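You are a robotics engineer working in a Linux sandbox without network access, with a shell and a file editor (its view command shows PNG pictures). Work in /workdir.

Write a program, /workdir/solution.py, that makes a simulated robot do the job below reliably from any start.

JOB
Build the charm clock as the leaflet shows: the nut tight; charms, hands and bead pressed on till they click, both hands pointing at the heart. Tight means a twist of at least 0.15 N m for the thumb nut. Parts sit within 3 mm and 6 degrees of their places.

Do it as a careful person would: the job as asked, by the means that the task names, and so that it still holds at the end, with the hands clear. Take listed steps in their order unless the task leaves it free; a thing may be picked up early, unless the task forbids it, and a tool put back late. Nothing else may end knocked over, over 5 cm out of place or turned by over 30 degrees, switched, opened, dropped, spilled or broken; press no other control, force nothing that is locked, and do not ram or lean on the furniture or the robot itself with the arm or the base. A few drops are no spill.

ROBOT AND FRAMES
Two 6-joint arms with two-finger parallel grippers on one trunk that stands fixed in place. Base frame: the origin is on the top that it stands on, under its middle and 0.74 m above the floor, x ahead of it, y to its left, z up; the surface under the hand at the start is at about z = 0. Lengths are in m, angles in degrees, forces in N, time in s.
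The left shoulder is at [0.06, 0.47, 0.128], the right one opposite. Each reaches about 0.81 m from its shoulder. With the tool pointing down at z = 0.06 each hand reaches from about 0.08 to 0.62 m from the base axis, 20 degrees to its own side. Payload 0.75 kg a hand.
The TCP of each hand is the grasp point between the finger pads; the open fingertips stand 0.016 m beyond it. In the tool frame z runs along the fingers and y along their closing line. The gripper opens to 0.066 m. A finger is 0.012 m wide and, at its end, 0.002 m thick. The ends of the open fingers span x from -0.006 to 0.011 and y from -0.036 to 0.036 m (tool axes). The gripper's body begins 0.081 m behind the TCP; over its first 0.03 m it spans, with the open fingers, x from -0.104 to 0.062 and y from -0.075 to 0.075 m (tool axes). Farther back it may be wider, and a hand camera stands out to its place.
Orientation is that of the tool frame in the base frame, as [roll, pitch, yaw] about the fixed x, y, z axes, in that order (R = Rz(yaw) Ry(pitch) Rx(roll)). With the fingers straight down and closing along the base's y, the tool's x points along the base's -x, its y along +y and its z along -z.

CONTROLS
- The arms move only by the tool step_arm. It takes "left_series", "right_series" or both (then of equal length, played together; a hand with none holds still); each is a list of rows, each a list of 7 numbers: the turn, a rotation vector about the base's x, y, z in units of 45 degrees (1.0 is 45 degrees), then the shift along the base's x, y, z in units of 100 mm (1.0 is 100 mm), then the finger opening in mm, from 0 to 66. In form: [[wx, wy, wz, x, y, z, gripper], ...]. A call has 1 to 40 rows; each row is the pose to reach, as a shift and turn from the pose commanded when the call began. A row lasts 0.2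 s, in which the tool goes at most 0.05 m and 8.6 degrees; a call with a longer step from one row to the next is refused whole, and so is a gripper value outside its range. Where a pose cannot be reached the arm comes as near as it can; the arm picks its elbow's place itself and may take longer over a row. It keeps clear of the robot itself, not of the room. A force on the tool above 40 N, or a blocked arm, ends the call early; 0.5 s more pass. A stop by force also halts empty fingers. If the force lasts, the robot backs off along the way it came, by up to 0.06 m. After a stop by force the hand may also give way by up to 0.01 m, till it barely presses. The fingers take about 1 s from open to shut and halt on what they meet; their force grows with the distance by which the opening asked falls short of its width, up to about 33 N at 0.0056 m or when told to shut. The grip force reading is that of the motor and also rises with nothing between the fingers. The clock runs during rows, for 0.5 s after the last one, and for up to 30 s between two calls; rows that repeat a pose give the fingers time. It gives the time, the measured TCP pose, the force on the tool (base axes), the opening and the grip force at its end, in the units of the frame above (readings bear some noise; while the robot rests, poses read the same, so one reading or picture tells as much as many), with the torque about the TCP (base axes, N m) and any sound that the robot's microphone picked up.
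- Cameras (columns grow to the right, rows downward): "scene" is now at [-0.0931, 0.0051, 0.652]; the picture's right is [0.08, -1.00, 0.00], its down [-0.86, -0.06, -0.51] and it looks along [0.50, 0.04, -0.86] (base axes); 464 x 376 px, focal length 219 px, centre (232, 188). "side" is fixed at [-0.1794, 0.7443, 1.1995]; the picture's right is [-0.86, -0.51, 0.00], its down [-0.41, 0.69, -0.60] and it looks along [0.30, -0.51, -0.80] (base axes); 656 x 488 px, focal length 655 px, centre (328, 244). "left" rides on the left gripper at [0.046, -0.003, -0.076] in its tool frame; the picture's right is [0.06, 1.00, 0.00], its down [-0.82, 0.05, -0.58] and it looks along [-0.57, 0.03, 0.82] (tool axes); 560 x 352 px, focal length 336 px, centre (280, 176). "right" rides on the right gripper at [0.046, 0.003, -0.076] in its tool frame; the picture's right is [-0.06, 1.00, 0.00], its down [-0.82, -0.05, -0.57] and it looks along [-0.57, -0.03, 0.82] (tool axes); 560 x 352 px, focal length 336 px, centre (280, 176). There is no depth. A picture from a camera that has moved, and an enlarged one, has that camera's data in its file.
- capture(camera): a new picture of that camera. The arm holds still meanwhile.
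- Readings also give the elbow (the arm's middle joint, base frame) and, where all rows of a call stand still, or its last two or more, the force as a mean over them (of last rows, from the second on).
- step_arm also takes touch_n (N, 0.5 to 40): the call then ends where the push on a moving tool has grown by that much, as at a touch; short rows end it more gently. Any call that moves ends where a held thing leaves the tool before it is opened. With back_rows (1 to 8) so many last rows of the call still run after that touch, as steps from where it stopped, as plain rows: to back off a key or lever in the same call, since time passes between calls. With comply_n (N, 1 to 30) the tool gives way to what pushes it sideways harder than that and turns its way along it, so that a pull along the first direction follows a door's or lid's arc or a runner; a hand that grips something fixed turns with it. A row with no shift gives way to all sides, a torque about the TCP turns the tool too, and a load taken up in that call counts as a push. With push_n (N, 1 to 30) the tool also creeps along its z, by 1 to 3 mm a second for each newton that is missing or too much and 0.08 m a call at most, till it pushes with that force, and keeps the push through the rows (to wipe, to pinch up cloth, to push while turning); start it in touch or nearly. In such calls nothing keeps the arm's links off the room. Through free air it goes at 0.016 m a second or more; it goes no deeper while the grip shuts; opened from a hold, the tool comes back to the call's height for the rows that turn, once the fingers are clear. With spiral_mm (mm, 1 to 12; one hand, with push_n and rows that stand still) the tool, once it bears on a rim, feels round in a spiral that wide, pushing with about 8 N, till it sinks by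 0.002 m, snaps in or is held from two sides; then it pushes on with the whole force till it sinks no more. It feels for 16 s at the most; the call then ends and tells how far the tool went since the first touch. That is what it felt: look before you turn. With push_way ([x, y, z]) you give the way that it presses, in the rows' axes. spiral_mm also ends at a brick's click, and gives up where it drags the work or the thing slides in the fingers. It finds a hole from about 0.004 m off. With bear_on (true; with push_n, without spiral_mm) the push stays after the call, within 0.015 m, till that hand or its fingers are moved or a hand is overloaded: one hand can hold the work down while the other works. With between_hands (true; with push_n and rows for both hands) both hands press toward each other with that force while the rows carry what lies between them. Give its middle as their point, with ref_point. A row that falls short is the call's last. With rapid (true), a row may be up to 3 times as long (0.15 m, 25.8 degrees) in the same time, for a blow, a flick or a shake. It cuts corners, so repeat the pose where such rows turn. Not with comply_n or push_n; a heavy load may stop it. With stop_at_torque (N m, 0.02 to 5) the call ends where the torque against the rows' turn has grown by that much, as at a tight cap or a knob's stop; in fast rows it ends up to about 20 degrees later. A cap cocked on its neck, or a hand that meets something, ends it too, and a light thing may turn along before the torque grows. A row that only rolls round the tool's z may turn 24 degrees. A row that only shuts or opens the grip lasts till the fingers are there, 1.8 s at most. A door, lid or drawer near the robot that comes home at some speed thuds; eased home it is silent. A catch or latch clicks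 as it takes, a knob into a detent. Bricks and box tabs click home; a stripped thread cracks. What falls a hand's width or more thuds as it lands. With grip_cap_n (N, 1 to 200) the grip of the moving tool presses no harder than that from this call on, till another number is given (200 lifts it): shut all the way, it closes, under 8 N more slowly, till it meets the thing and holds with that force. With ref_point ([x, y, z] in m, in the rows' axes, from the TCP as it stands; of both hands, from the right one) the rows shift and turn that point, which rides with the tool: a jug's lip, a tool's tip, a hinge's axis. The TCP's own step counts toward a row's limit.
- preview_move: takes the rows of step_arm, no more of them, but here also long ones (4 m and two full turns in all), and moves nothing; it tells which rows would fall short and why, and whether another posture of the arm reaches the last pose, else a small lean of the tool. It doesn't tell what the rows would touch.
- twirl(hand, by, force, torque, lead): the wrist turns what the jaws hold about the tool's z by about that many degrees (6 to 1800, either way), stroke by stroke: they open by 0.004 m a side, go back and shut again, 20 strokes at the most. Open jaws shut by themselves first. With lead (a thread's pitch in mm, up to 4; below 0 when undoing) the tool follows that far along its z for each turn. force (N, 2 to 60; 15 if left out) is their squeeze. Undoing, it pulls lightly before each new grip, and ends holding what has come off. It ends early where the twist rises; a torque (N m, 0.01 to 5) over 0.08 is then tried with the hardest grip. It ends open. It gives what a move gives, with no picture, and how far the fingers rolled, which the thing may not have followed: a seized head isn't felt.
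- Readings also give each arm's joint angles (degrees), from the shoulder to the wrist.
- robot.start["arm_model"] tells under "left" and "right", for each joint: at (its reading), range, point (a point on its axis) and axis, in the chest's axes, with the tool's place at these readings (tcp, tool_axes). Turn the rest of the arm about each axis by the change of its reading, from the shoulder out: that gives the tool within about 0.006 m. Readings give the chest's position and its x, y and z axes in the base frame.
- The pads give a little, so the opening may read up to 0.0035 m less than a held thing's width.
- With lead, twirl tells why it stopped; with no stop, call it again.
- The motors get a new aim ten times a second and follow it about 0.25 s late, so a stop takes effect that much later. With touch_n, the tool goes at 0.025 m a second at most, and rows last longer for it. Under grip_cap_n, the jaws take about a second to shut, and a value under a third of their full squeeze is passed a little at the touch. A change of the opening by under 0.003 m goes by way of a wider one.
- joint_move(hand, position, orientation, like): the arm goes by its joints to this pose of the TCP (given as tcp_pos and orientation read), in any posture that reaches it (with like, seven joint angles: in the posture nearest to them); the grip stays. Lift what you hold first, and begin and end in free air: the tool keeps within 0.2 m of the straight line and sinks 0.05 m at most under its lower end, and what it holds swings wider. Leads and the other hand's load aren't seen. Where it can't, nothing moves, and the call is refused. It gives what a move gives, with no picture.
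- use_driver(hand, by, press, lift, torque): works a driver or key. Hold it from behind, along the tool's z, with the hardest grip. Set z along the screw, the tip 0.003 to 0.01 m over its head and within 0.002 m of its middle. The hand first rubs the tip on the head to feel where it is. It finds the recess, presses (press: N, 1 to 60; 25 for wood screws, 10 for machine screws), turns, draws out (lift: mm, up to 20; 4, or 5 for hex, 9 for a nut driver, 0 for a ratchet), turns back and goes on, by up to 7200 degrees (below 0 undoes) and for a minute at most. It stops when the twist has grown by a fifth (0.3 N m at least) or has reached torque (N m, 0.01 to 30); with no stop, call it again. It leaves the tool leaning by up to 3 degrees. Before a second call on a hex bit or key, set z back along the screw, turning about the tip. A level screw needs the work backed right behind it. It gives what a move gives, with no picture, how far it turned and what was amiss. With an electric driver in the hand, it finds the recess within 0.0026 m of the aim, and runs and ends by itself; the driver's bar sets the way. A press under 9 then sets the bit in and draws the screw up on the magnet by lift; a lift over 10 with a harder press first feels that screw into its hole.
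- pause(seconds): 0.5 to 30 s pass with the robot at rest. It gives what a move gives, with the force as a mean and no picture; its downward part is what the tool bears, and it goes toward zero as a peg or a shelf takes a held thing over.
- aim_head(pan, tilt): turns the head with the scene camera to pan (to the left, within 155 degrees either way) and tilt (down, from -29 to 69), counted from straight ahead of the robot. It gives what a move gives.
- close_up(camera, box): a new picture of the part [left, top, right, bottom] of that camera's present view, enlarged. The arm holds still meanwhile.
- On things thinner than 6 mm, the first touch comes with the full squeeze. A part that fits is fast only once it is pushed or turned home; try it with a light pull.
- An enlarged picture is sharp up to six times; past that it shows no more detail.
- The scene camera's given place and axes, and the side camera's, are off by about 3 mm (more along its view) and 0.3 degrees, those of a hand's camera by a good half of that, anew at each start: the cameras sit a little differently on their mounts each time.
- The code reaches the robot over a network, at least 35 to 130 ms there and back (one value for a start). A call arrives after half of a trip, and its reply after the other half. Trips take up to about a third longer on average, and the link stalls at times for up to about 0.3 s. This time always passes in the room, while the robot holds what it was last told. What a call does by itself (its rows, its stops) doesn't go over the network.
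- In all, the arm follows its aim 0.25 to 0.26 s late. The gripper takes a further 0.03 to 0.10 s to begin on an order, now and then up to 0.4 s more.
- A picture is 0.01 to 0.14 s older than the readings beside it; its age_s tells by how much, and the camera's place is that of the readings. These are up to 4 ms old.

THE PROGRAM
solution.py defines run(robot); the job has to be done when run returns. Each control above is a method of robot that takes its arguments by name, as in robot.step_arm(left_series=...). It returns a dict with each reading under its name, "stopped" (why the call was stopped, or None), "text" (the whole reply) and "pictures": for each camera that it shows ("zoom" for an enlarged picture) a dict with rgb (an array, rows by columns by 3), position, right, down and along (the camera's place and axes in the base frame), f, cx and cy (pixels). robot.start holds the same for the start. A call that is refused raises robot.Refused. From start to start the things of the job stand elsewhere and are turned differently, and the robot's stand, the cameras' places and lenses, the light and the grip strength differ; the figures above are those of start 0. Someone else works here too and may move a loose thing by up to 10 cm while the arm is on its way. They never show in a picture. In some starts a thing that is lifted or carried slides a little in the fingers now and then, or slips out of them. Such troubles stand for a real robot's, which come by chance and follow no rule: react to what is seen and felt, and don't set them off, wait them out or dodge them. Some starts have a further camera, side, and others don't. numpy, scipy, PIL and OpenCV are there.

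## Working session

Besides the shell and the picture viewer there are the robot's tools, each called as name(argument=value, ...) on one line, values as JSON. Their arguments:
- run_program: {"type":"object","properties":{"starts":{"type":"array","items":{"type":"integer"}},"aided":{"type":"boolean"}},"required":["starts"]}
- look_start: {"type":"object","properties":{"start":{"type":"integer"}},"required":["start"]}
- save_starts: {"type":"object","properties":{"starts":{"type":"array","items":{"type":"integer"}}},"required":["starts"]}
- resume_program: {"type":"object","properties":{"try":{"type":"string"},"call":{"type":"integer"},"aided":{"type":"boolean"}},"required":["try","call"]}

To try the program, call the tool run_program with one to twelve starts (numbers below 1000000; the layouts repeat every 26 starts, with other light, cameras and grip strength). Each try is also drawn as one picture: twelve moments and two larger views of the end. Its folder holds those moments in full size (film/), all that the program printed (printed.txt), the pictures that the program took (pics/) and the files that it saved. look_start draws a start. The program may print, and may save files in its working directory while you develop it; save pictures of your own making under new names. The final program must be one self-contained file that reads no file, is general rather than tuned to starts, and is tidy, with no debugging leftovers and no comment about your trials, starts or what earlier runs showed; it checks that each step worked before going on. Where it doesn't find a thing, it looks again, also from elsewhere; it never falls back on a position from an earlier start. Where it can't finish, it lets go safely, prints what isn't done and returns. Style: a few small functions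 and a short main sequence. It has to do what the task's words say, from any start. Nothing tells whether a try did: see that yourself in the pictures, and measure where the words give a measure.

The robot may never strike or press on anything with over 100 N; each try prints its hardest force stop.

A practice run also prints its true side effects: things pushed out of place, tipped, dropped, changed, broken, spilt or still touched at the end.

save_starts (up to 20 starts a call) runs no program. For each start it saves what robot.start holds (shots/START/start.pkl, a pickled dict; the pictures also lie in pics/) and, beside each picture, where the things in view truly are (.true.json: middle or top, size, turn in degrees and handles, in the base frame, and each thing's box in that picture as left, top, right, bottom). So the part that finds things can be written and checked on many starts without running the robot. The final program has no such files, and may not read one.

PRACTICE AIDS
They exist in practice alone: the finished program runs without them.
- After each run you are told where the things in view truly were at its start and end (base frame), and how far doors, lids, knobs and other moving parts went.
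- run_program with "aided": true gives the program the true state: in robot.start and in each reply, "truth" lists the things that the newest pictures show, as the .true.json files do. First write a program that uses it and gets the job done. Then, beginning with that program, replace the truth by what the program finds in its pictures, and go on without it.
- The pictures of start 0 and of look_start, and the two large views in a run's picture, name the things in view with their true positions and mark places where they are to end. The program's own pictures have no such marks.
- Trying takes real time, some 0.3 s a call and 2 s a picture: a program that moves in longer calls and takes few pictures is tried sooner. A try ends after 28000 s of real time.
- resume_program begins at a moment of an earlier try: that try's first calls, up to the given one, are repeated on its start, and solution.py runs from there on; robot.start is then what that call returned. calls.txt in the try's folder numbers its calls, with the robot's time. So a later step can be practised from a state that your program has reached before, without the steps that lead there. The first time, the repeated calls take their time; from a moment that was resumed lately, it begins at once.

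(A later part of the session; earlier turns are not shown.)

```bash
cd /workdir; cat src/h_steps.py
```

```text
# ---------------------------------------------------------------- taking and putting

def sight(view, kind, near, reach):
    """The pose of a part that lies still within reach of where it is expected."""
    model, period = MODELS[kind], LOOKS[kind][3]
    if kind == "dial":
        T, _ = max((slide(view, model, nudged(near, degrees=a * UP), reach) for a in (-6, -3, 0, 3, 6)), key=lambda f: f[1])
        T, share = fit([view], model, T, 0.005, [0.02, 0.02, 0.02, 5, 5, 5])
    else:
        yaws = range(0, period if period and reach > 0.01 and tilt_of(near) < 45 else 1, 12)
        slack = [0.01, 0.01, 0.003, 1, 1, 10 if period or 45 < tilt_of(near) < 135 else 0.01]
        starts = sorted((slide(view, model, near @ level(0, 0, 0, wrap(a, period or 1)), reach) for a in yaws), key=lambda f: -f[1])
        starts = [pose(S[:3, :3], view.on_level(view.project(S[:3, 3]), near[2, 3])) for S, _ in starts[:3]]
        T, share = max((fit([view], model, S, 0.003, slack) for S in starts), key=lambda f: f[1])
        share *= resemblance(view, kind, T, strict=False) > (0.5 if reach > 0.01 else 0.25)
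    if share < 0.55 and kind == "nut" and view.mend_glare():
        return sight(view, kind, near, reach)
    if share < 0.55:
        raise Trouble(f"the {kind} is not where it was")
    return T


def get_around(arm, plan, T):
    """Lowers the open fingers around the part at T, correcting by the camera and by where they touch the table. Gives its pose."""
    arm.settle(arm.above(T @ plan.grip, 0.015 if tilt_of(T) < 45 else 0.02), within=2 * MM, above=5 * MM, below=8 * MM, tries=2)
    floor = None
    for attempt in range(6):
        view = arm.look()
        T = sight(view, plan.kind, T, 0.005)
        tips, foot = min(carry(arm.tool, finger.rings[1])[:, 2].min() for finger in fingers(arm.width)), lowest(plan.kind, T)[2]
        if arm.push > 4.5 and 0 < tips - foot < 12 * MM and plan.kind != "dial":
            floor = tips
        if floor is not None:
            ray = middle(plan.kind, T) - view.pose[:3, 3]
            T = nudged(T, ray / ray[2] * (floor - foot))
        shift, turned = gap(T @ plan.grip, arm.tool)
        front, side, _ = np.abs(shift * [1, 1, 0] @ arm.tool[:3, :3]) / MM
        if front < 1.5 + attempt / 4 and side < 2 and -shift[2] / MM < 1.5 + attempt / 2 and norm(turned) < 4 and arm.push < 8:
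            return T
        if arm.push > 4.5:
            arm.rise(0.018)
        arm.settle(T @ plan.grip)
    raise Trouble(f"the fingers did not get around the {plan.kind}")


def viewpoint(arm, grasp):
    """The pose from which the hand camera shows a part before it is gripped."""
    return nudged(arm.above(grasp, 0.036), 0.006 * grasp[:3, 0] * [1, 1, 0] * (arm.distance(grasp) > 0.15))


def pick_up(bench, plan):
    """Takes the part as planned; or, if it lies turned another way, notes that and leaves it. Tells which."""
    arm, kind, grasp = plan.arm, plan.kind, plan.part @ plan.grip
    bench.use(arm)
    bench.travel(arm, viewpoint(arm, grasp), opening=plan.width + 14 * MM)
    T = sight(arm.look(), kind, plan.part, 0.025)
    if norm(gap(T, plan.part)[1]) > 15:
        plan.part[:] = moved_like(plan.part, T)
        return False
    T = get_around(arm, plan, T)
    held = inv(arm.tool) @ T
    arm.grip(0)
    if not -5 * MM < arm.width - plan.width < 2 * MM:
        raise Trouble(f"the {kind} is not between the fingers")
    arm.load = plan
    arm.held = arm.taken = nudged(held, (0, inv(plan.grip)[1, 3] - held[1, 3], 0))
    bench.loose[kind] = [T for T in bench.loose[kind] if T is not plan.part]
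    return True


def see_held(arm, view):
    """Finds where the part now sits between the fingers."""
    kind, taken = arm.load.kind, arm.tool @ arm.taken
    if arm.width < 8 * MM:
        raise Trouble(f"the {kind} slipped out")
    model, spin = MODELS[kind], bool(LOOKS[kind][3])
    found = [fit([view], model, arm.tool @ arm.held, 0.0015, [0.002, 0.002, 0.0005, 0.7, 0.7, 0.01 + 5 * spin], taken)]
    if found[0][1] < 0.7:
        pads = arm.tool @ PADS
        starts = [slide(view, model, pads @ pose(turn([0, pivot, 0])) @ inv(pads) @ taken @ level(0, 0, 0, yaw), 0.006)
                  for pivot in range(-80, 81, 20) for yaw in (0, -18, 18, 36, -36)[:1 + 4 * spin]]
        found += [fit([view], model, T, 0.002, [0.003, 0.003, 0.003, 8, 8, 0.01 + 8 * spin])
                  for T, _ in sorted(starts, key=lambda f: -f[1])[:5]]
        found += [fit([view], model, slide(view, model, taken, 0.006)[0], 0.002, [0.003, 0.003, 0.001, 0.7, 0.7, 0.01 + 8 * spin])]
    T, share = max(found, key=lambda f: f[1] - min(tilt_of(inv(taken) @ f[0]) / 50, 0.25))
    if share > 0.5:
        arm.held = inv(arm.tool) @ T
    if share <= 0.5 or norm(gap(T, taken)[1]) > 15:
        raise Trouble(f"the {kind} has turned between the fingers")
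    view.blockers += [(solid, T) for solid in model]
    view.mask = None


def lower(arm, T, force):
    """Lowers the held part toward T until it clicks or bears with that force."""
    for _ in range(25):
        shift, turned = gap(arm.holding_at(T), arm.tool)
        step = np.r_[shift[:2] * 0.6 * (arm.push < 6), -3.5 * MM]
        if not arm.move(nudged(arm.tool, step)) or arm.push > force or shift[2] > 4 * MM:
            return


def above_seat(bench, arm, place):
    return gap(arm.tool @ arm.held, bench.clock @ place)[0][2]


def line_up(bench, arm, place):
    """Takes the held part to just above the tip of its peg or of the spindle."""
    tip = 6 * MM if norm(place[:2, 3]) > 0.01 else 74 * MM - place[2, 3]
    bench.travel(arm, arm.holding_at(bench.clock @ place, max(tip + 0.03, 0.05)))
    view, clicks = arm.look(), bench.link.clicks
    see_held(arm, view)
    bench.see_clock(arm, view, 0.012)
    for attempt in range(4):
        arm.settle(arm.holding_at(bench.clock @ place, tip + 5 * MM), above=3 * MM, below=4 * MM)
        if bench.link.clicks != clicks:
            return
        view = arm.look()
        see_held(arm, view)
        bench.follow_clock(view)
        shift, turned = gap(bench.clock @ place, arm.tool @ arm.held)
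        if -shift[2] < tip + 11 * MM and norm(shift[:2]) < 1.8 * MM and norm(turned) < 3:
            return


def toppled(kind, T):
    """Where a part comes to lie that is let go at T."""
    pivot = level(*lowest(kind, T))
    return T if tilt_of(T) > 80 else pivot @ pose(turn(righting(T))) @ inv(pivot) @ T


def swing_down(kind, T, tool):
    """The tool's way that lowers the hub of a hand which stands on its tip at T; the hub turns between the pads."""
    if "hand" not in kind or not 45 < tilt_of(T) < 80:
        return []
    tip, pads = lowest(kind, T), tool @ PADS
    swings = np.outer(np.linspace(0, tilt_of(T) - 10, 5)[1:], T[:3, 1])
    return [nudged(pads, (turn(-swing) - np.eye(3)) @ (pads[:3, 3] - tip), 0.55 * swing) @ inv(PADS) for swing in swings]


def set_down(bench, arm, T):
    kind = arm.load.kind
    bench.travel(arm, arm.holding_at(T, 0.02))
    lower(arm, T, 5)
    T = moved_like(T, arm.tool @ arm.held)
    arm.move(*swing_down(kind, T, T @ inv(arm.held)), step=0.01)
    bench.loose.setdefault(kind, []).append(toppled(kind, T))
    arm.let_go(14 * MM)


def reachable(bench, arm, T, room):
    """Whether the arm gets down to T, with that much room toward the robot's own body."""
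    body = min((arm.shoulder, np.zeros(3)), key=lambda point: norm(point[:2] - T[:2, 3]))
    inward = (body - T[:3, 3]) * [1, 1, 0]
    return arm.can_reach(*bench.route(arm, viewpoint(arm, T)), nudged(T, room * (inward / norm(inward) - 0.5 * UP)))


def all_plans(bench, kind, parts, goal):
    obstacles = bench.obstacles()
    return sorted((plan for part in parts for arm in bench.arms for plan in plans(arm, kind, part, goal, obstacles, bench.leaflet)
                   if plan.cost < HOPELESS), key=lambda plan: plan.cost)


def first_feasible(bench, candidates, room):
    known = {}
    for plan in candidates:
        arm, ends = plan.arm, (plan.part @ plan.grip, plan.goal @ level(0, 0, 0, plan.spin) @ plan.grip)
        keys = [(arm.side, *T.round(4).flat) for T in ends]
        for key, T in zip(keys, ends):
            if key not in known and all(known.get(other, True) for other in keys):
                bench.park(*(other for other in bench.arms if other is not arm))
                known[key] = reachable(bench, arm, T, room)
        if all(known.get(key) for key in keys):
            return plan


def relay_plan(bench, kind, goal, room):
    """The first leg of a way by a free spot, where the part is gripped anew. Its cost is that of both legs."""
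    part = min(bench.loose[kind], key=lambda T: norm(T[:2, 3] - goal[:2, 3]))
    spot, candidates = bench.free_spots(kind, [bench.nearest_arm(T) for T in (part, goal)], goal)[0], []
    for yaw in range(0, LOOKS[kind][3] or 1, 45):
        stop = spot @ level(0, 0, 0, yaw)
        for onward in all_plans(bench, kind, [stop], goal)[:1]:
            candidates += [replace(plan, cost=plan.cost + onward.cost + DETOUR) for plan in all_plans(bench, kind, [part], stop)]
    return first_feasible(bench, sorted(candidates, key=lambda plan: plan.cost), room)


def best_plan(bench, kind, goal):
    for room in (10 * MM, 2 * MM):
        found = [first_feasible(bench, all_plans(bench, kind, bench.loose[kind], goal), room)]
        if kind != "dial" and (found[0] is None or found[0].cost > 2 * DETOUR):
            found.append(relay_plan(bench, kind, goal, room))
        if any(found):
            return min(filter(None, found), key=lambda plan: plan.cost)
    raise Trouble(f"the {kind} is out of reach")


def inspect(bench, kind, part):
    """Looks closely, from two sides, how a part lies."""
    arm, place, sightings = bench.nearest_arm(part), place_of(kind, part), []
    bench.use(arm)
    for aside in np.array([1, -1]) * (45 if arm.distance(part) > 0.25 else 135):
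        view = bench.hover(arm, place[:3, 3], place[2, 3] + 0.055, aside)
        near = [P for P in round_patches(view, kind, place[2, 3], 5) if norm(gap(P, place)[0]) < 0.03]
        T, _ = max((how_it_lies(kind, (view, P)) for P in [place, *near[:2]]),
                   key=lambda f: f[1] - 5 * norm(middle(kind, f[0])[:2] - place[:2, 3]))
        sightings.append((view if "hand" in kind else arm.look(middle(kind, T), 2.5), place_of(kind, T)))
    T, score = how_it_lies(kind, *sightings)
    if score < 0.5:
        raise Trouble(f"the {kind} is not where it was")
    if kind == "nut" and T[:3, 2] @ part[:3, 2] < -0.3:
        T = T @ NUT_OVER
    return nudged(T, (place[2, 3] - lowest(kind, T)[2]) * UP)


def tipping_plans(bench, arm, kind, part):
    """Ways of taking a tumbled part to a free spot: tipped there toward upright, or else laid to suit that."""
    pitch = 90 if tilt_of(part) < 135 else ON_HEAD[kind]
    tilt, tipped = (-25, 25) if pitch == 90 else (-38, 68 if "hand" in kind else 92)
    edges = [edge for edge in EDGES[kind] if pitch > 90 or part[2, :2] @ polar(1, edge) < -0.98]
    edges = [0] if pitch > 90 and "hand" in kind else edges
    obstacles, points = bench.obstacles(but=part), gripper_points(0.04)

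    def cost(T):
        body = carry(T, points[points[:, 2] < -0.04])
        low = body[body[:, 2] < 0.04]
        sagging = bool(len(low)) * abs(np.cos(np.radians(arm.roll(T))))
        return awkwardness(arm, T, points, obstacles, bench.leaflet) + bench.crowding(low, 0.018) + sagging

    ways = [(0, edge, tumbled_grip(kind, pitch, edge, 0, tilt), tipped) for edge in edges]
    ways += [(3 * DETOUR, edge, tumbled_grip(kind, pitch, edge, heading, slant), pitch)
             for edge in edges for heading in (0, 180) for slant in (0, 20, -20)]
    ways = sorted(((extra + cost(part @ grip), edge, grip, then) for extra, edge, grip, then in ways), key=lambda way: way[0])
    spots = bench.free_spots(kind, [arm], part)[:30:2]
    for taking, edge, grip, then in ways[:4]:
        for place in (spot @ level(0, 0, 0, yaw) for spot in spots for yaw in ALL_ROUND if taking < HOPELESS):
            goal = lying(kind, place, then, edge)
            onward = (then == pitch) * cost(goal @ tumbled_grip(kind, pitch, edge, 0, tilt))
            onward += sum(cost(T) for T in swing_down(kind, goal, goal @ grip)[-1:])
            turning = abs(arm.roll(goal @ grip) - arm.roll(part @ grip)) / 200
            yield Plan(taking + cost(goal @ grip) + onward + turning, arm, kind, part, goal, grip, 0)


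def set_upright(bench, kind, part):
    """Tips a part that lies on its head onto its edge, and one on its edge onto its foot."""
    for _ in range(7):
        part[:] = inspect(bench, kind, part)
        if tilt_of(part) < 45:
            part[:] = level(*part[:3, 3], yaw_of(part))
            return
        candidates = [plan for arm in bench.arms for plan in tipping_plans(bench, arm, kind, part) if plan.cost < HOPELESS]
        plan = first_feasible(bench, sorted(candidates, key=lambda plan: plan.cost), 5 * MM)
        if plan is None:
            raise Trouble(f"the tumbled {kind} is out of reach")
        if pick_up(bench, plan):
            set_down(bench, plan.arm, plan.goal)
            part = bench.loose[kind][-1]
    raise Trouble(f"the {kind} could not be set upright")


def fetch(bench, kind, goal):
    """Picks up a part of that kind, with a grip that also suits its goal. Gives the arm."""
    if not bench.loose.get(kind):
        bench.survey(kind)
    if kind in bench.tumbled:
        for part in list(bench.loose[kind]):
            set_upright(bench, kind, part)
        bench.tumbled.remove(kind)
    for _ in range(5):
        plan = best_plan(bench, kind, goal)
        if pick_up(bench, plan):
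            if plan.goal is goal:
                return plan.arm
            set_down(bench, plan.arm, plan.goal @ level(0, 0, 0, plan.spin))
    raise Trouble(f"no good grip on the {kind} was found")


# ---------------------------------------------------------------- the steps

def watch_dial(bench, arm):
    """Finds where the dial sits between the fingers, by the head camera."""
    body = prism("", box(-104, 66, -78, 78), [(-200, 1), (-60, 1)], spacing=50)
    T = arm.tool @ arm.held
    view = bench.head.look(T[:3, 3], 0.3, [(solid, arm.tool) for solid in (body, *fingers(arm.width))])
    arm.held = inv(arm.tool) @ sight(view, "dial", T, 0.015)


def pin_shows(bench, dial):
    """Whether the case's pin stands in the dial's notch."""
    pin, *beside = (carry(dial, np.c_[polar(np.arange(93, 98) * MM, a), np.full(5, 7 * MM)]) for a in (0, 6, -6))
    view = bench.head.look(pin[2], 0.1)
    return min(contrast(view, "brass", pin, side).mean() for side in beside) > 0.2


def seat_dial(bench, step):
    bench.loose = {"dial": [bench.find_big("dial", 0.004)]}
    seat = bench.clock @ step.place
    if bench.dial_origin is None:
        bench.dial_origin = bench.loose["dial"][0]
    arm = fetch(bench, "dial", seat)
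    bench.travel(arm, arm.holding_at(seat, 0.075))
    for height, within in ((0.057, 3 * MM), (0.056, 1.0 * MM), (0.014, 1.5 * MM)):
        for attempt in range(4):
            watch_dial(bench, arm)
            shift, turned = gap(seat, arm.tool @ arm.held)
            if norm(shift[:2]) < within and norm(turned) < 0.8 and -shift[2] < height + 4 * MM:
                break
            arm.settle(arm.holding_at(seat, height), within=0.7 * MM, above=2 * MM, slant=0.5)
    lower(arm, seat, 10)
    if above_seat(bench, arm, step.place) > 15 * MM:
        raise Trouble("the dial did not go down the spindle")
    arm.unload()
    nearest = bench.nearest_arm(seat)
    if nearest.distance(seat) > 0.56:
        toward = (nearest.shoulder - seat[:3, 3]) * [1, 1, 0] / nearest.distance(seat)
        arm.move(nudged(arm.tool, toward * min(nearest.distance(seat) - 0.55, 0.04)), step=0.008)
    arm.let_go()
    bench.park()
    dial = bench.find_big("dial", 0.024)
    bench.clock = level(*dial[:2, 3], 0, yaw_of(dial))
    if not pin_shows(bench, dial):
        raise Trouble("the notch missed the pin")


def start_nut(bench, step):
    arm = fetch(bench, step.kind, bench.clock @ step.place)
    place = step.place @ level(0, 0, 0, arm.load.spin)
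    line_up(bench, arm, place)
    lower(arm, bench.clock @ place, 7)
    if above_seat(bench, arm, place) > 7 * MM:
        arm.feel_in()
    if above_seat(bench, arm, place) > 14 * MM:
        raise Trouble("the nut did not go down the spindle")
    if above_seat(bench, arm, place) < 1.5 * MM:
        arm.held, arm.load.part = arm.held @ NUT_OVER, arm.load.part @ NUT_OVER
        raise Trouble("the nut met no thread and has to be turned over")
    arm.let_go()
    bench.nut_started = True


def round_nut(bench, arm):
    """Sets the open fingers round the nut, on its axis and clear of the dial's boss, with the wrist wound back."""
    low, high = 42.5 * MM, max(51.5 - bench.strokes, 47) * MM
    arm.twirl(arm.roll(arm.tool) - 162)
    for attempt in range(8):
        bench.see_clock(arm, arm.look(), 0.01)
        goal = pose(pointing(arm.azimuth(arm.tool) + 162), carry(bench.clock, (high + 15.6 * MM) * UP)) @ level(-MM, 0)
        shift, turned = gap(goal, arm.tool)
        if norm(shift[:2]) < (2 + attempt / 5) * MM and 0 < shift[2] < high - low and norm(turned[:2]) < 1.5:
            return
        arm.settle(nudged(goal, -2 * MM * UP), within=1.5 * MM, above=2 * MM, below=high - low - 2 * MM, slant=1.0)
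    raise Trouble("the fingers did not get round the nut")


def bear_down(arm):
    """Presses the clock to the table, so that it does not turn along. Tells how far the command sank."""
    for depth in (6, 9, 12, 15):
        arm.move(nudged(arm.tool, -(6 if depth == 6 else 3) * MM * UP))
        if arm.push > 9:
            break
    return depth * MM


def stroke(arm):
    """Turns the gripped nut as far as the wrist goes or the nut lets it, and opens. Tells the twist that it took."""
    depth, twist = bear_down(arm), 0.0
    if not arm.twirl(324, stop_at_torque=0.1):
        depth = bear_down(arm)
        for _ in range(5):
            if twist < 0.32 and arm.roll(arm.tool) > -166:
                arm.twirl(5)
                twist = max(twist, arm.twist)
    arm.move(nudged(arm.tool, 6 * MM * UP))
    arm.move(nudged(arm.tool, (depth - 3 * MM) * UP), opening=0.046)
    return twist


def fasten_nut(bench, step):
    """Runs the nut down its thread, stroke by stroke, until the twist is well over 0.15 N m."""
    if not bench.nut_started:
        start_nut(bench, step)
    arm = min(bench.arms, key=lambda arm: max(arm.distance(bench.clock), 0.53) + 0.001 * (arm.tool[2, 3] > 0.2))
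    bench.use(arm)
    above = nudged(bench.clock @ pose(pointing(0)), 0.095 * UP)
    bench.travel(arm, pose(pointing(arm.azimuth(above) + arm.roll(arm.tool)), above[:3, 3]), opening=0.046)
    for _ in range(12):
        round_nut(bench, arm)
        arm.grip(0)
        bench.strokes += 1
        if not 0.018 < arm.width < 0.026:
            raise Trouble("the nut is not between the fingers")
        if stroke(arm) >= 0.24:
            return arm.rise(0.04)
    raise Trouble("the nut did not get tight")


def check_aim(bench, arm, step):
    """Looks whether a hand that has clicked on points at the heart. If not, it is eased off again."""
    model = MODELS[step.kind]
    arm.release()
    view = arm.look()
    view.blockers += [(solid, arm.tool @ arm.held) for solid in model]
    bench.see_clock(arm, view, 0.008)
    view, place = arm.look(), bench.clock @ step.place
    T, _ = max((slide(view, model, place @ level(0, 0, 0, a), 0.001) for a in range(-20, 21, 4)), key=lambda f: f[1])
    T, share = fit([view], model, T, 0.002, [0.001, 0.001, 0.0002, 0.1, 0.1, 5])
    off = yaw_of(inv(place) @ T)
    if abs(off) > 5 and share > 0.6:
        arm.grip(0)
        for _ in range(5):
            if not arm.move(place @ level(0, 0, 0, -9 * np.sign(off)) @ inv(place) @ arm.tool):
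                break
        raise Trouble(f"the {step.kind} was {off:.0f} degrees off the heart")


def press_fit(bench, step):
    """Presses a charm, a hand or the bead on until it clicks."""
    arm, clicks = fetch(bench, step.kind, bench.clock @ step.place), bench.link.clicks
    place = step.place @ level(0, 0, 0, arm.load.spin)
    for _ in range(3):
        line_up(bench, arm, place)
        if bench.link.clicks == clicks:
            lower(arm, bench.clock @ place, 7)
        if bench.link.clicks == clicks:
            arm.feel_in()
        if bench.link.clicks > clicks:
            break
        arm.unload()
    else:
        raise Trouble(f"the {step.name} did not click")
    if arm.push < 7:
        arm.move(nudged(arm.tool, -3.5 * MM * UP))
    if "hand" in step.kind:
        check_aim(bench, arm, step)
    spare = room(carry(arm.tool, gripper_points(arm.width)), bench.obstacles(), bench.leaflet)
    arm.let_go(np.clip(2 * spare - 6 * MM, 7 * MM, 14 * MM))
    if bench.link.clicks <= clicks:
        raise Trouble(f"the {step.name} popped off again")
```

```bash
cd /workdir; cat src/e_robot.py src/g_bench.py src/i_main.py
```

```text
# ---------------------------------------------------------------- the robot

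def pointing(heading, tilt=0.0):
    """The tool's axes with the fingers down, leaning out by tilt along heading."""
    return turn([0, 0, heading]) @ turn([0, -tilt, 0]) @ np.diag([-1.0, 1, -1])


def heading_of(T):
    return bearing(T[:2, 1]) - 90


class Link:
    """The robot, its newest readings, and how many parts have been heard to click on and not to pop off."""

    def __init__(self, robot):
        self.robot, self.clicks = robot, 0
        self.note(robot.start)

    def note(self, reply):
        self.now = reply
        self.tcp = {side: pose(Rotation.from_euler("xyz", reply[side + "_orientation"], degrees=True).as_matrix(),
                               reply[side + "_tcp_pos"]) for side in ("left", "right")}

    def call(self, control, **arguments):
        try:
            reply = getattr(self.robot, control)(**arguments)
        except self.robot.Refused as refusal:
            raise Trouble(f"{control} was refused: {refusal}") from None
        if "left_tcp_pos" in reply:
            self.note(reply)
        heard = str(reply.get("heard"))
        self.clicks += heard.count("snap") - heard.count("pop")
        return reply

    def picture(self, camera):
        return self.call("capture", camera=camera)["pictures"][camera]

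    def close_up(self, camera, whole, point, times):
        """An enlarged picture around that point of the whole view."""
        size = np.round(whole.size / times)
        corner = np.round(np.clip(whole.project(point) - size / 2, 0, whole.size - size))
        return self.call("close_up", camera=camera, box=np.r_[corner, corner + size].astype(int).tolist())["pictures"]["zoom"]


class Head:
    def __init__(self, link):
        self.link, self.pan = link, None

    def aim(self, pan=0):
        if pan != self.pan:
            self.link.call("aim_head", pan=pan, tilt=55)
        self.pan, self.whole = pan, View(self.link.picture("scene"))
        return self.whole

    def look(self, point, width, blockers=()):
        """A close view, about width across, of that point."""
        times = np.clip(self.whole.size[0] / (width * self.whole.scale(point)), 1, 6)
        return View(self.link.close_up("scene", self.whole, point, times), blockers=blockers)


class Arm:
    """An arm. Its poses are the readings, corrected by what its camera has shown.

    load is the plan for the part in its fingers; taken and held are that part's first and present pose in the tool frame.
    """

    def __init__(self, link, side):
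        self.link, self.side = link, side
        self.shoulder = np.array([0.06, 0.47 if side == "left" else -0.47, 0.128])
        self.home = pose(pointing(0), (0.33, self.shoulder[1], 0.28))
        self.lean, self.opening = np.zeros(3), 0.066
        self.mount, self.mount_error = None, np.zeros(3)
        self.load, self.taken, self.held, self.mishaps = None, None, None, []

    def distance(self, T):
        return norm(T[:2, 3] - self.shoulder[:2])

    def azimuth(self, T):
        return bearing(T[:3, 3] - 0.2 * T[:3, 2] - self.shoulder)

    def roll(self, T):
        return wrap(heading_of(T) - self.azimuth(T))

    def above(self, T, height):
        """T, raised. Beside the arm's own foot the way up slants outward, since the shoulder overhangs."""
        outward = (T[:3, 3] - self.shoulder) * [1, 1, 0] / self.distance(T)
        return nudged(T, height * (UP + outward * np.interp(self.distance(T), [0.15, 0.19], [0.6, 0])))

    def leaned(self, T, sign=1):
        """The joints' errors mostly turn the tool within the plane of the arm."""
        return nudged(T, degrees=sign * turn([0, 0, self.azimuth(T)]) @ self.lean)

    @property
    def tool(self):
        return self.leaned(self.link.tcp[self.side])

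    @property
    def width(self):
        return self.link.now[self.side + "_width"]

    @property
    def push(self):
        return self.link.now[self.side + "_wrist_force"][2]

    @property
    def twist(self):
        return self.link.now[self.side + "_wrist_torque"][2]

    def way(self, start, goal, step, degrees):
        """Poses from start to goal, on which the wrist stays within its range."""
        spin = self.roll(goal) - self.roll(start) + wrap(self.azimuth(goal) - self.azimuth(start))
        shift, rest = gap(nudged(goal, degrees=-spin * UP), start)
        count = int(max(norm(shift) / step, (abs(spin) + norm(rest)) / degrees)) + 1
        return [nudged(nudged(start, shift * s, rest * s), degrees=spin * s * UP) for s in np.arange(1, count + 1) / count]

    def rows(self, start, path):
        """The path as steps from start. A turn goes on counting beyond 180 degrees."""
        rows, before = [], np.zeros(3)
        for T in path:
            shift, turned = gap(self.leaned(T, -1), self.leaned(start, -1))
            before = min((turned, turned * (1 - 360 / max(norm(turned), 1e-9))), key=lambda v: norm(v - before))
            rows.append([*(before / 45), *(shift * 10), self.opening / MM])
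        return {self.side + "_series": rows}

    def move(self, *goals, opening=None, step=0.04, degrees=8, **options):
        """Goes straight from goal to goal. Tells whether it got there without a stop or a click."""
        self.opening = self.opening if opening is None else min(opening, 0.066)
        start, clicks, path = self.tool, self.link.clicks, []
        for here, goal in zip((start, *goals), goals):
            path += path[-1:] + self.way(here, goal, step, degrees)
        while path:
            count = next((k for k, T in enumerate(path) if k == 40 or norm(gap(T, start)[1]) > 170), len(path))
            if self.link.call("step_arm", **self.rows(start, path[:count]), **options)["stopped"]:
                return False
            start, path = path[count - 1], path[count:]
        return self.link.clicks == clicks

    def rise(self, height):
        self.move(self.above(self.tool, height), step=0.015)

    def unload(self):
        """Takes the push off whatever the hand bears on."""
        for _ in range(5):
            if self.push > 4:
                self.rise((1 + 0.7 * self.push) * MM)

    def settle(self, goal, within=1.0 * MM, above=1.5 * MM, below=2.5 * MM, slant=2.0, tries=3):
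        """Goes to goal from above. The joints stick, so it corrects by the readings, and turns no more than it must."""
        for _ in range(3):
            if gap(goal, self.tool)[0][2] > below:
                self.rise(gap(goal, self.tool)[0][2] + 12 * MM)
        for attempt in range(tries):
            shift, turned = gap(goal, self.tool)
            if attempt and norm(shift[:2]) < within and -shift[2] < above:
                return
            drop = max(-shift[2] if shift[2] > -5 * MM else -0.9 * shift[2] - above / 2, 0)
            turned *= drop > 10 * MM or norm(turned) > slant
            if not self.move(nudged(self.tool, np.r_[shift[:2], -drop], turned), step=0.015) or self.push > 5:
                return

    def twirl(self, degrees, step=20, **options):
        """Rolls the wrist alone, clockwise from above. Tells whether it got there without a stop."""
        count = int(abs(degrees) / step) + 1
        turns = np.outer(np.arange(1, count + 1) * degrees / count / 45, self.link.tcp[self.side][:3, 2])
        rows = [[*turned, 0, 0, 0, self.opening / MM] for turned in turns]
        return not self.link.call("step_arm", **{self.side + "_series": rows}, **options)["stopped"]

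    def grip(self, opening):
        self.move(self.tool, opening=opening)

    def feel_in(self):
        """Feels for the hole in a small spiral, and presses home."""
        self.link.call("step_arm", **self.rows(self.tool, [self.tool] * 3), push_n=12, push_way=[0, 0, -1], spiral_mm=3)

    def release(self, wider=7 * MM):
        """Eases the push without pulling at the part, and opens a little."""
        self.load = None
        if self.push > 6:
            self.rise(0.4 * self.push * MM)
        if not self.opening:
            self.grip(max(self.width, 0.01) + wider)

    def let_go(self, wider=7 * MM):
        self.release(wider)
        self.rise(0.04)

    def holding_at(self, T, height=0.0):
        """The tool's pose that takes the held part to T, or that far above it."""
        return self.above(T @ inv(self.held), height)

    def can_reach(self, *goals):
        """Asks the robot whether it gets through these poses without meeting itself."""
        path = [T for here, goal in zip((self.tool, *goals), goals) for T in self.way(here, goal, 0.3, 80)]
        return "short" not in self.link.call("preview_move", **self.rows(self.tool, path))["text"]

    def look(self, point=None, times=1):
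        """What the hand camera sees; enlarged around a point, if one is given."""
        picture = self.link.close_up(self.side, self.seen, point, times) if times > 1 else self.link.picture(self.side)
        view = View(picture)
        if self.mount is None:
            self.mount = inv(self.link.tcp[self.side]) @ view.pose
        self.link.tcp[self.side] = view.pose @ inv(self.mount)
        view.pose = self.tool @ nudged(self.mount, self.mount_error)
        view.blockers = [(solid, self.tool) for solid in knuckles(self.width) + fingers(self.width)]
        if times == 1:
            self.seen = view
        return view

    def find_fingers(self):
        """Learns from the outline of the fingers where the camera really sits."""
        view, model = self.look(), fingers(self.width)
        view.blockers = view.blockers[:2]
        T = slide(view, model, self.tool, 0.005)[0]
        T, share = fit([view], model, T, 0.003, [0.004, 0.004, 0.004, 0.05, 0.05, 0.05], self.tool)
        if share > 0.5:
            self.mount_error = self.mount_error - (inv(self.tool) @ T)[:3, 3]


# ---------------------------------------------------------------- what is known about the table

@dataclass(eq=False)
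class Step:
    name: str
    kind: str
    place: np.ndarray


# The leaflet's steps in their order: each part and its place on the clock.
CHARMS = [("heart", 12), ("star", 3), ("star", 6), ("star", 9),
          *(("blue flower", hour) for hour in (1, 4, 7, 10)), *(("pink flower", hour) for hour in (2, 5, 8, 11))]
STEPS = [*(Step(kind, kind, level(0, 0, z * MM)) for kind, z in (("dial", 24), ("nut", 40))),
         *(Step(f"{kind} at {hour}", kind, hour_place(hour, 30 * MM)) for kind, hour in CHARMS),
         *(Step(kind, kind, level(0, 0, z * MM)) for kind, z in (("hour hand", 49), ("minute hand", 58), ("bead", 67)))]
TILES = [(0.47, 0.45), (0.47, 0.0), (0.47, -0.45), (0.14, 0.34), (0.14, 0.0), (0.14, -0.34)]


class Bench:
    """The robot's arms and head, the clock with the steps done so far, and the loose parts."""

    def __init__(self, robot):
        self.link = Link(robot)
        self.head, self.arms = Head(self.link), [Arm(self.link, side) for side in ("right", "left")]
        self.clock, self.leaflet, self.clutter, self.dial_origin = None, None, None, None
        self.done, self.nut_started, self.strokes = [], False, 0
        self.loose, self.tumbled, self.doubted, self.trued = {}, set(), collections.Counter(), set()

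    @property
    def left_to_do(self):
        return [step for step in STEPS if step not in self.done]

    def clock_model(self):
        return [SHELL, NOTCH_PIN, *SPINDLE, *(solid.at(step.place) for step in self.done for solid in MODELS[step.kind])]

    def obstacles(self, but=None):
        found = [[*self.clock[:2, 3], radius * MM, top * MM] for radius, top in ((100, 26), (18, 40), (8, 76))]
        found += [[*(self.clock @ hour_place(hour, 0))[:2, 3], 3 * MM, 33 * MM] for hour in range(12)]
        things = [(step.kind, self.clock @ step.place) for step in self.done[1:]]
        things += [(kind, T) for kind, poses in self.loose.items() for T in poses if T is not but]
        return np.array(found + [post for kind, T in things for post in posts(kind, T)])

    def nearest_arm(self, T):
        return min(self.arms, key=lambda arm: arm.distance(T))

    def route(self, arm, goal):
        """The way up, across and down to goal, clear of the clock, the leaflet, the robot's trunk and the arm's own foot."""
        start, ends = arm.tool, []
        overhang = 0.13 if min(tilt_of(start), tilt_of(goal)) < 143.5 else OVERHANG.get(arm.load and arm.load.kind, 0)
        line = np.linspace(start[:2, 3], goal[:2, 3], 30)
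        passing = 0 if self.clock is None else norm(line - self.clock[:2, 3], axis=1).min() - overhang
        height = 0.2 * overhang + (0.11 if passing < 0.055 else 0.078 if passing < 0.14 or not arm.load else 0.06)
        for T in (start, goal):
            over = arm.above(T, max(height - T[2, 3], 0))
            out = nudged(over, (over[:3, 3] - arm.shoulder) * [1, 1, 0] * max(0.22 / arm.distance(over) - 1, 0))
            x = max(out[0, 3], 0.15)
            if self.leaflet is not None:
                x = min(x, out[0, 3] - carry(inv(self.leaflet), out[:3, 3])[0] - 0.06 - overhang)
            stops = [T, over, out, nudged(out, (x - out[0, 3], 0, 0))]
            ends.append([stop for last, stop in zip(stops, stops[1:]) if norm(gap(stop, last)[0]) > 5 * MM])
        return [*ends[0], *ends[1][::-1], goal]

    def travel(self, arm, goal, opening=None):
        if not arm.move(*self.route(arm, goal), opening=opening, step=0.025 if arm.load else 0.04):
            raise Trouble(f"the {arm.load.kind} slipped out" if arm.load and arm.width < 8 * MM else "the arm was stopped")

    def park(self, *arms):
        for arm in arms or self.arms:
            if norm(gap(arm.home, arm.tool)[0]) > 0.04:
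                self.travel(arm, arm.home)

    def hover(self, arm, point, height, aside=0):
        """Takes the hand camera over that point, or as near as the arm reaches, facing away from the shoulder or aside."""
        heading = bearing(point[:2] - arm.shoulder[:2]) + aside
        toward = point[:2] - polar(0.05, heading) - arm.shoulder[:2]
        point = arm.shoulder[:2] + polar(np.clip(norm(toward), 0.2, 0.54), bearing(toward))
        self.travel(arm, pose(pointing(heading, 0 if aside else 10), (*point, height)), opening=0.066)
        return arm.look()

    def use(self, arm):
        """Clears the way for that arm; before its first work it learns its lean from the clock."""
        self.park(*(other for other in self.arms if other is not arm))
        if arm.side not in self.trued and self.done:
            self.see_clock(arm, self.hover(arm, self.clock[:3, 3], 0.16), 0.03)
            self.trued.add(arm.side)

    def see_clock(self, arm, view, reach):
        """Fits the clock in a hand camera's view. Since it stands level, any slant is the arm's lean."""
        T, share = match_clock(view, self.clock_model(), self.clock, reach)
        if share < 0.7:
            T, share = match_clock(view, self.clock_model(), self.clock, 0.03)
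        if share < 0.6 or tilt_of(T) > 10 or abs(T[2, 3]) > 0.025:
            raise Trouble("the clock is not where it was")
        before = arm.tool
        arm.lean = arm.lean + turn([0, 0, -arm.azimuth(before)]) @ righting(T)
        self.clock = arm.tool @ inv(before) @ T

    def follow_clock(self, view):
        """Small corrections from close by, where the fingers hide most of the pegs."""
        T, share = fit([view], self.clock_model(), self.clock, 0.002, [0.002, 0.002, 0.001, 0.1, 0.1, 0.2])
        if share > 0.6:
            self.clock = level(*T[:3, 3], yaw_of(T))

    def find_big(self, kind, z=0.0):
        """The case or the dial, by the head camera. Until the dial is seated, it may lean steeply on something."""
        leans = [(0, 0, 0), *((*polar(24, a), 0) for a in range(0, 360, 30) if not self.done)]
        fitted = [solid.at(inv(STEPS[0].place) @ step.place) for step in self.done[2:] for solid in MODELS[step.kind]]
        for pan in (0, 30, -30):
            whole = self.head.aim(pan)
            whole.blockers = [(LEAFLET, self.leaflet)] * (self.leaflet is not None)
            for patch in round_patches(whole, kind, z, 3):
                view = self.head.look(patch[:3, 3], 0.31)
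                T, share = find_case(view, patch) if kind == "case" else max(
                    (find_dial(view, nudged(patch, degrees=lean), fitted) for lean in leans), key=lambda f: f[1])
                if share > 0.7:
                    return T
        raise Trouble(f"the {kind} was not found")

    def find_clock(self):
        self.park()
        if self.leaflet is None:
            self.leaflet = find_leaflet(self.head.aim())
        T = self.find_big("dial", 0.024) if self.done else self.find_big("case")
        self.clock, self.loose = level(*T[:2, 3], 0, yaw_of(T)), {}

    def table_views(self):
        """Ever more pictures in which a loose part may show, each with the height at which it would lie."""
        clock = [(solid, self.clock) for solid in self.clock_model()] + [(LEAFLET, self.leaflet)] * (self.leaflet is not None)
        on_clock = [pair for pair in clock if pair[0].middle[2] > 0.031]
        for pan in (0, 35, -35):
            self.head.aim(pan)
            views = [self.head.look(turn([0, 0, pan]) @ (x, y, 0), 0.37 + 0.38 * x, clock) for x, y in TILES]
            self.clutter = self.clutter if pan else find_clutter(views)
            yield [(view, 0.0) for view in views]
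            if not pan:
                yield [(self.head.look(self.clock[:3, 3], 0.26, on_clock), 0.03)]
        for arm in self.arms:
            for x, y in ((0.25, 0.3), (0.45, 0.3), (0.45, 0.05), (0.22, 0.05)):
                view = self.hover(arm, np.array([x, y * np.sign(arm.shoulder[1])]), 0.2)
                view.blockers += clock
                yield [(view, 0.0)]
            self.park(arm)

    def survey(self, needed):
        """Looks for all the loose parts, and goes on looking until there is one of the needed kind."""
        self.park()
        wanted = collections.Counter(step.kind for step in self.left_to_do if step.kind != "nut" or not self.nut_started)
        wanted -= collections.Counter(arm.load.kind for arm in self.arms if arm.load)
        self.loose = {kind: [] for kind in wanted}
        for views in self.table_views():
            missing = [kind for kind in wanted if len(self.loose[kind]) < wanted[kind]]
            found = [(score, kind, T) for kind in missing for view, z in views
                     for T, score in spot(view, kind, z, kind in self.tumbled)]
            for score, kind, T in sorted(found, key=lambda f: -f[0]):
                taken = any(norm(T[:2, 3] - other[:2, 3]) < 0.014 for poses in self.loose.values() for other in poses)
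                if taken or len(self.loose[kind]) == wanted[kind]:
                    continue
                if len(views) > 1 and (score < 0.66 or "hand" in kind):
                    T, score = recognise(self.head.look(T[:3, 3], 0.2), kind, T, kind in self.tumbled)
                if score > 0.6:
                    self.loose[kind].append(T)
            if needed is None or self.loose[needed]:
                return
        raise Trouble(f"no loose {needed} was found")

    def crowding(self, points, radius):
        """How badly things on the table reach into that radius round these points."""
        return 3 * (max(0, radius - self.clutter.query(points[:, :2])[0].min(initial=1)) / (5 * MM)) ** 2

    def free_spots(self, kind, arms, near):
        """Places on the table, beginning with the bare ones where these arms work with ease."""
        radius, obstacles = max(0.04, OVERHANG.get(kind, 0) + 0.005), self.obstacles()

        def cost(T):
            taken = room(T[None, :3, 3], obstacles + [0, 0, 0, 1], self.leaflet) < radius + 0.01
            taken |= norm(T[:2, 3] - self.clock[:2, 3]) < 0.165
            reach = sum(max(0, abs(arm.distance(T) - 0.4) - 0.1) ** 2 for arm in arms) / 0.06 ** 2
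            return self.crowding(T[None, :3, 3], radius) + HOPELESS * taken + reach + 3 * norm(T[:2, 3] - near[:2, 3])

        return sorted((level(x, y) for x in np.arange(0.15, 0.46, 0.025) for y in np.arange(-0.4, 0.41, 0.025)), key=cost)


# ---------------------------------------------------------------- the whole job

def likeness_in_place(bench):
    """How well each part that was pressed on shows in its place, by the head camera."""
    view, scores = bench.head.look(bench.clock[:3, 3] + 0.03 * UP, 0.24), {}
    for step in bench.done[2:]:
        view.blockers = [(solid, bench.clock @ other.place) for other in bench.done
                         if other.place[2, 3] > step.place[2, 3] for solid in MODELS[other.kind]]
        view.mask = None
        scores[step] = resemblance(view, step.kind, slide(view, MODELS[step.kind], bench.clock @ step.place, 0.002)[0])
    return scores


def recount(bench, last):
    """Brings the steps done into line with the clicks and pops that were heard.

    A part that popped is missing from its place or else lies loose on it, most likely near the last step's.
    """
    popped = len(bench.done[2:]) - bench.link.clicks
    if popped < 0:
        bench.done += bench.left_to_do[:1]
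    if popped > 0:
        scores = likeness_in_place(bench)
        suspects = sorted(scores, key=lambda step: (scores[step] > 0.45, bench.doubted[step], step is last,
                                                    norm(gap(step.place, last.place)[0])))
        bench.doubted.update(suspects[:popped])
        bench.done = [step for step in bench.done if step not in suspects[:popped]]


def look_in_place(bench, step):
    """Notes whether the step's part already lies on its peg or on the spindle."""
    place = bench.clock @ step.place
    view = bench.head.look(place[:3, 3], 0.14)
    if step.kind == "nut":
        T = slide(view, MODELS["nut"], nudged(place, 4 * MM * UP), 0.004)[0]
        bench.nut_started = resemblance(view, "nut", T, strict=False) > 0.5
    elif step.kind != "dial":
        T, score = identify(view, step.kind, place)
        if score > 0.55:
            bench.loose[step.kind] = [level(*place[:3, 3], yaw_of(T))]


def put_aside(bench, arm):
    """Lays the held part on a bare place."""
    if arm.load.kind == "dial":
        return set_down(bench, arm, bench.dial_origin)
    bench.survey(None)
    spot = bench.free_spots(arm.load.kind, [arm], arm.load.part)[0]
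    stance = inv(place_of(arm.load.kind, arm.load.part)) @ arm.load.part
    set_down(bench, arm, min((spot @ level(0, 0, 0, yaw) @ stance for yaw in ALL_ROUND),
                             key=lambda T: strain(arm, arm.holding_at(T)) + abs(arm.roll(arm.holding_at(T))) / 300))


def uncover_case(bench):
    """Takes a dial that lies unseated on the case back to where it first lay."""
    bench.park()
    dial = bench.find_big("dial", 0.025)
    if norm(gap(dial, bench.clock)[0][:2]) < 0.195:
        bench.loose = {"dial": [dial]}
        put_aside(bench, fetch(bench, "dial", bench.dial_origin))


def take_stock(bench, last):
    """Frees the hands, finds the clock anew and sees how far the job has got."""
    for arm in bench.arms:
        arm.unload()
        if not arm.opening and (arm.load is None or arm.width < 8 * MM):
            arm.let_go()
    if not bench.done and bench.dial_origin is not None and not any(arm.load for arm in bench.arms):
        uncover_case(bench)
    bench.find_clock()
    recount(bench, last)
    for arm in bench.arms:
        if arm.load:
            put_aside(bench, arm)
    bench.park()
    if bench.left_to_do:
        look_in_place(bench, bench.left_to_do[0])


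def build(bench):
    """Works through the leaflet; after a trouble it takes stock and tries again."""
    tries, unsure, step = collections.Counter(), True, STEPS[0]
    while (bench.left_to_do or unsure) and tries[step] < 10:
        try:
            if unsure:
                take_stock(bench, step)
                unsure = False
                continue
            step = bench.left_to_do[0]
            {"dial": seat_dial, "nut": fasten_nut}.get(step.kind, press_fit)(bench, step)
            bench.done.append(step)
            unsure = step.kind in ("nut", "bead") or len(bench.done[2:]) > bench.link.clicks
        except Trouble as trouble:
            print(f"{step.name}: {trouble}")
            bench.tumbled |= {step.kind} & EDGES.keys()
            for arm in bench.arms:
                arm.mishaps.append(arm.tool)
            unsure = True
        tries[step] += 1


def withdraw(bench):
    """Puts back what is still in the fingers and takes the hands clear."""
    for arm in bench.arms:
        with contextlib.suppress(Trouble):
            if arm.load:
                set_down(bench, arm, arm.load.part)
        with contextlib.suppress(Trouble):
            if not arm.opening:
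                arm.let_go()
            bench.park(arm)


def run(robot):
    bench = Bench(robot)
    with contextlib.suppress(Trouble):
        bench.park()
        for arm in bench.arms:
            arm.find_fingers()
    build(bench)
    withdraw(bench)
    left = [step.name for step in bench.left_to_do]
    print("Not done: " + ", ".join(left) if left else "The clock is built.")
```

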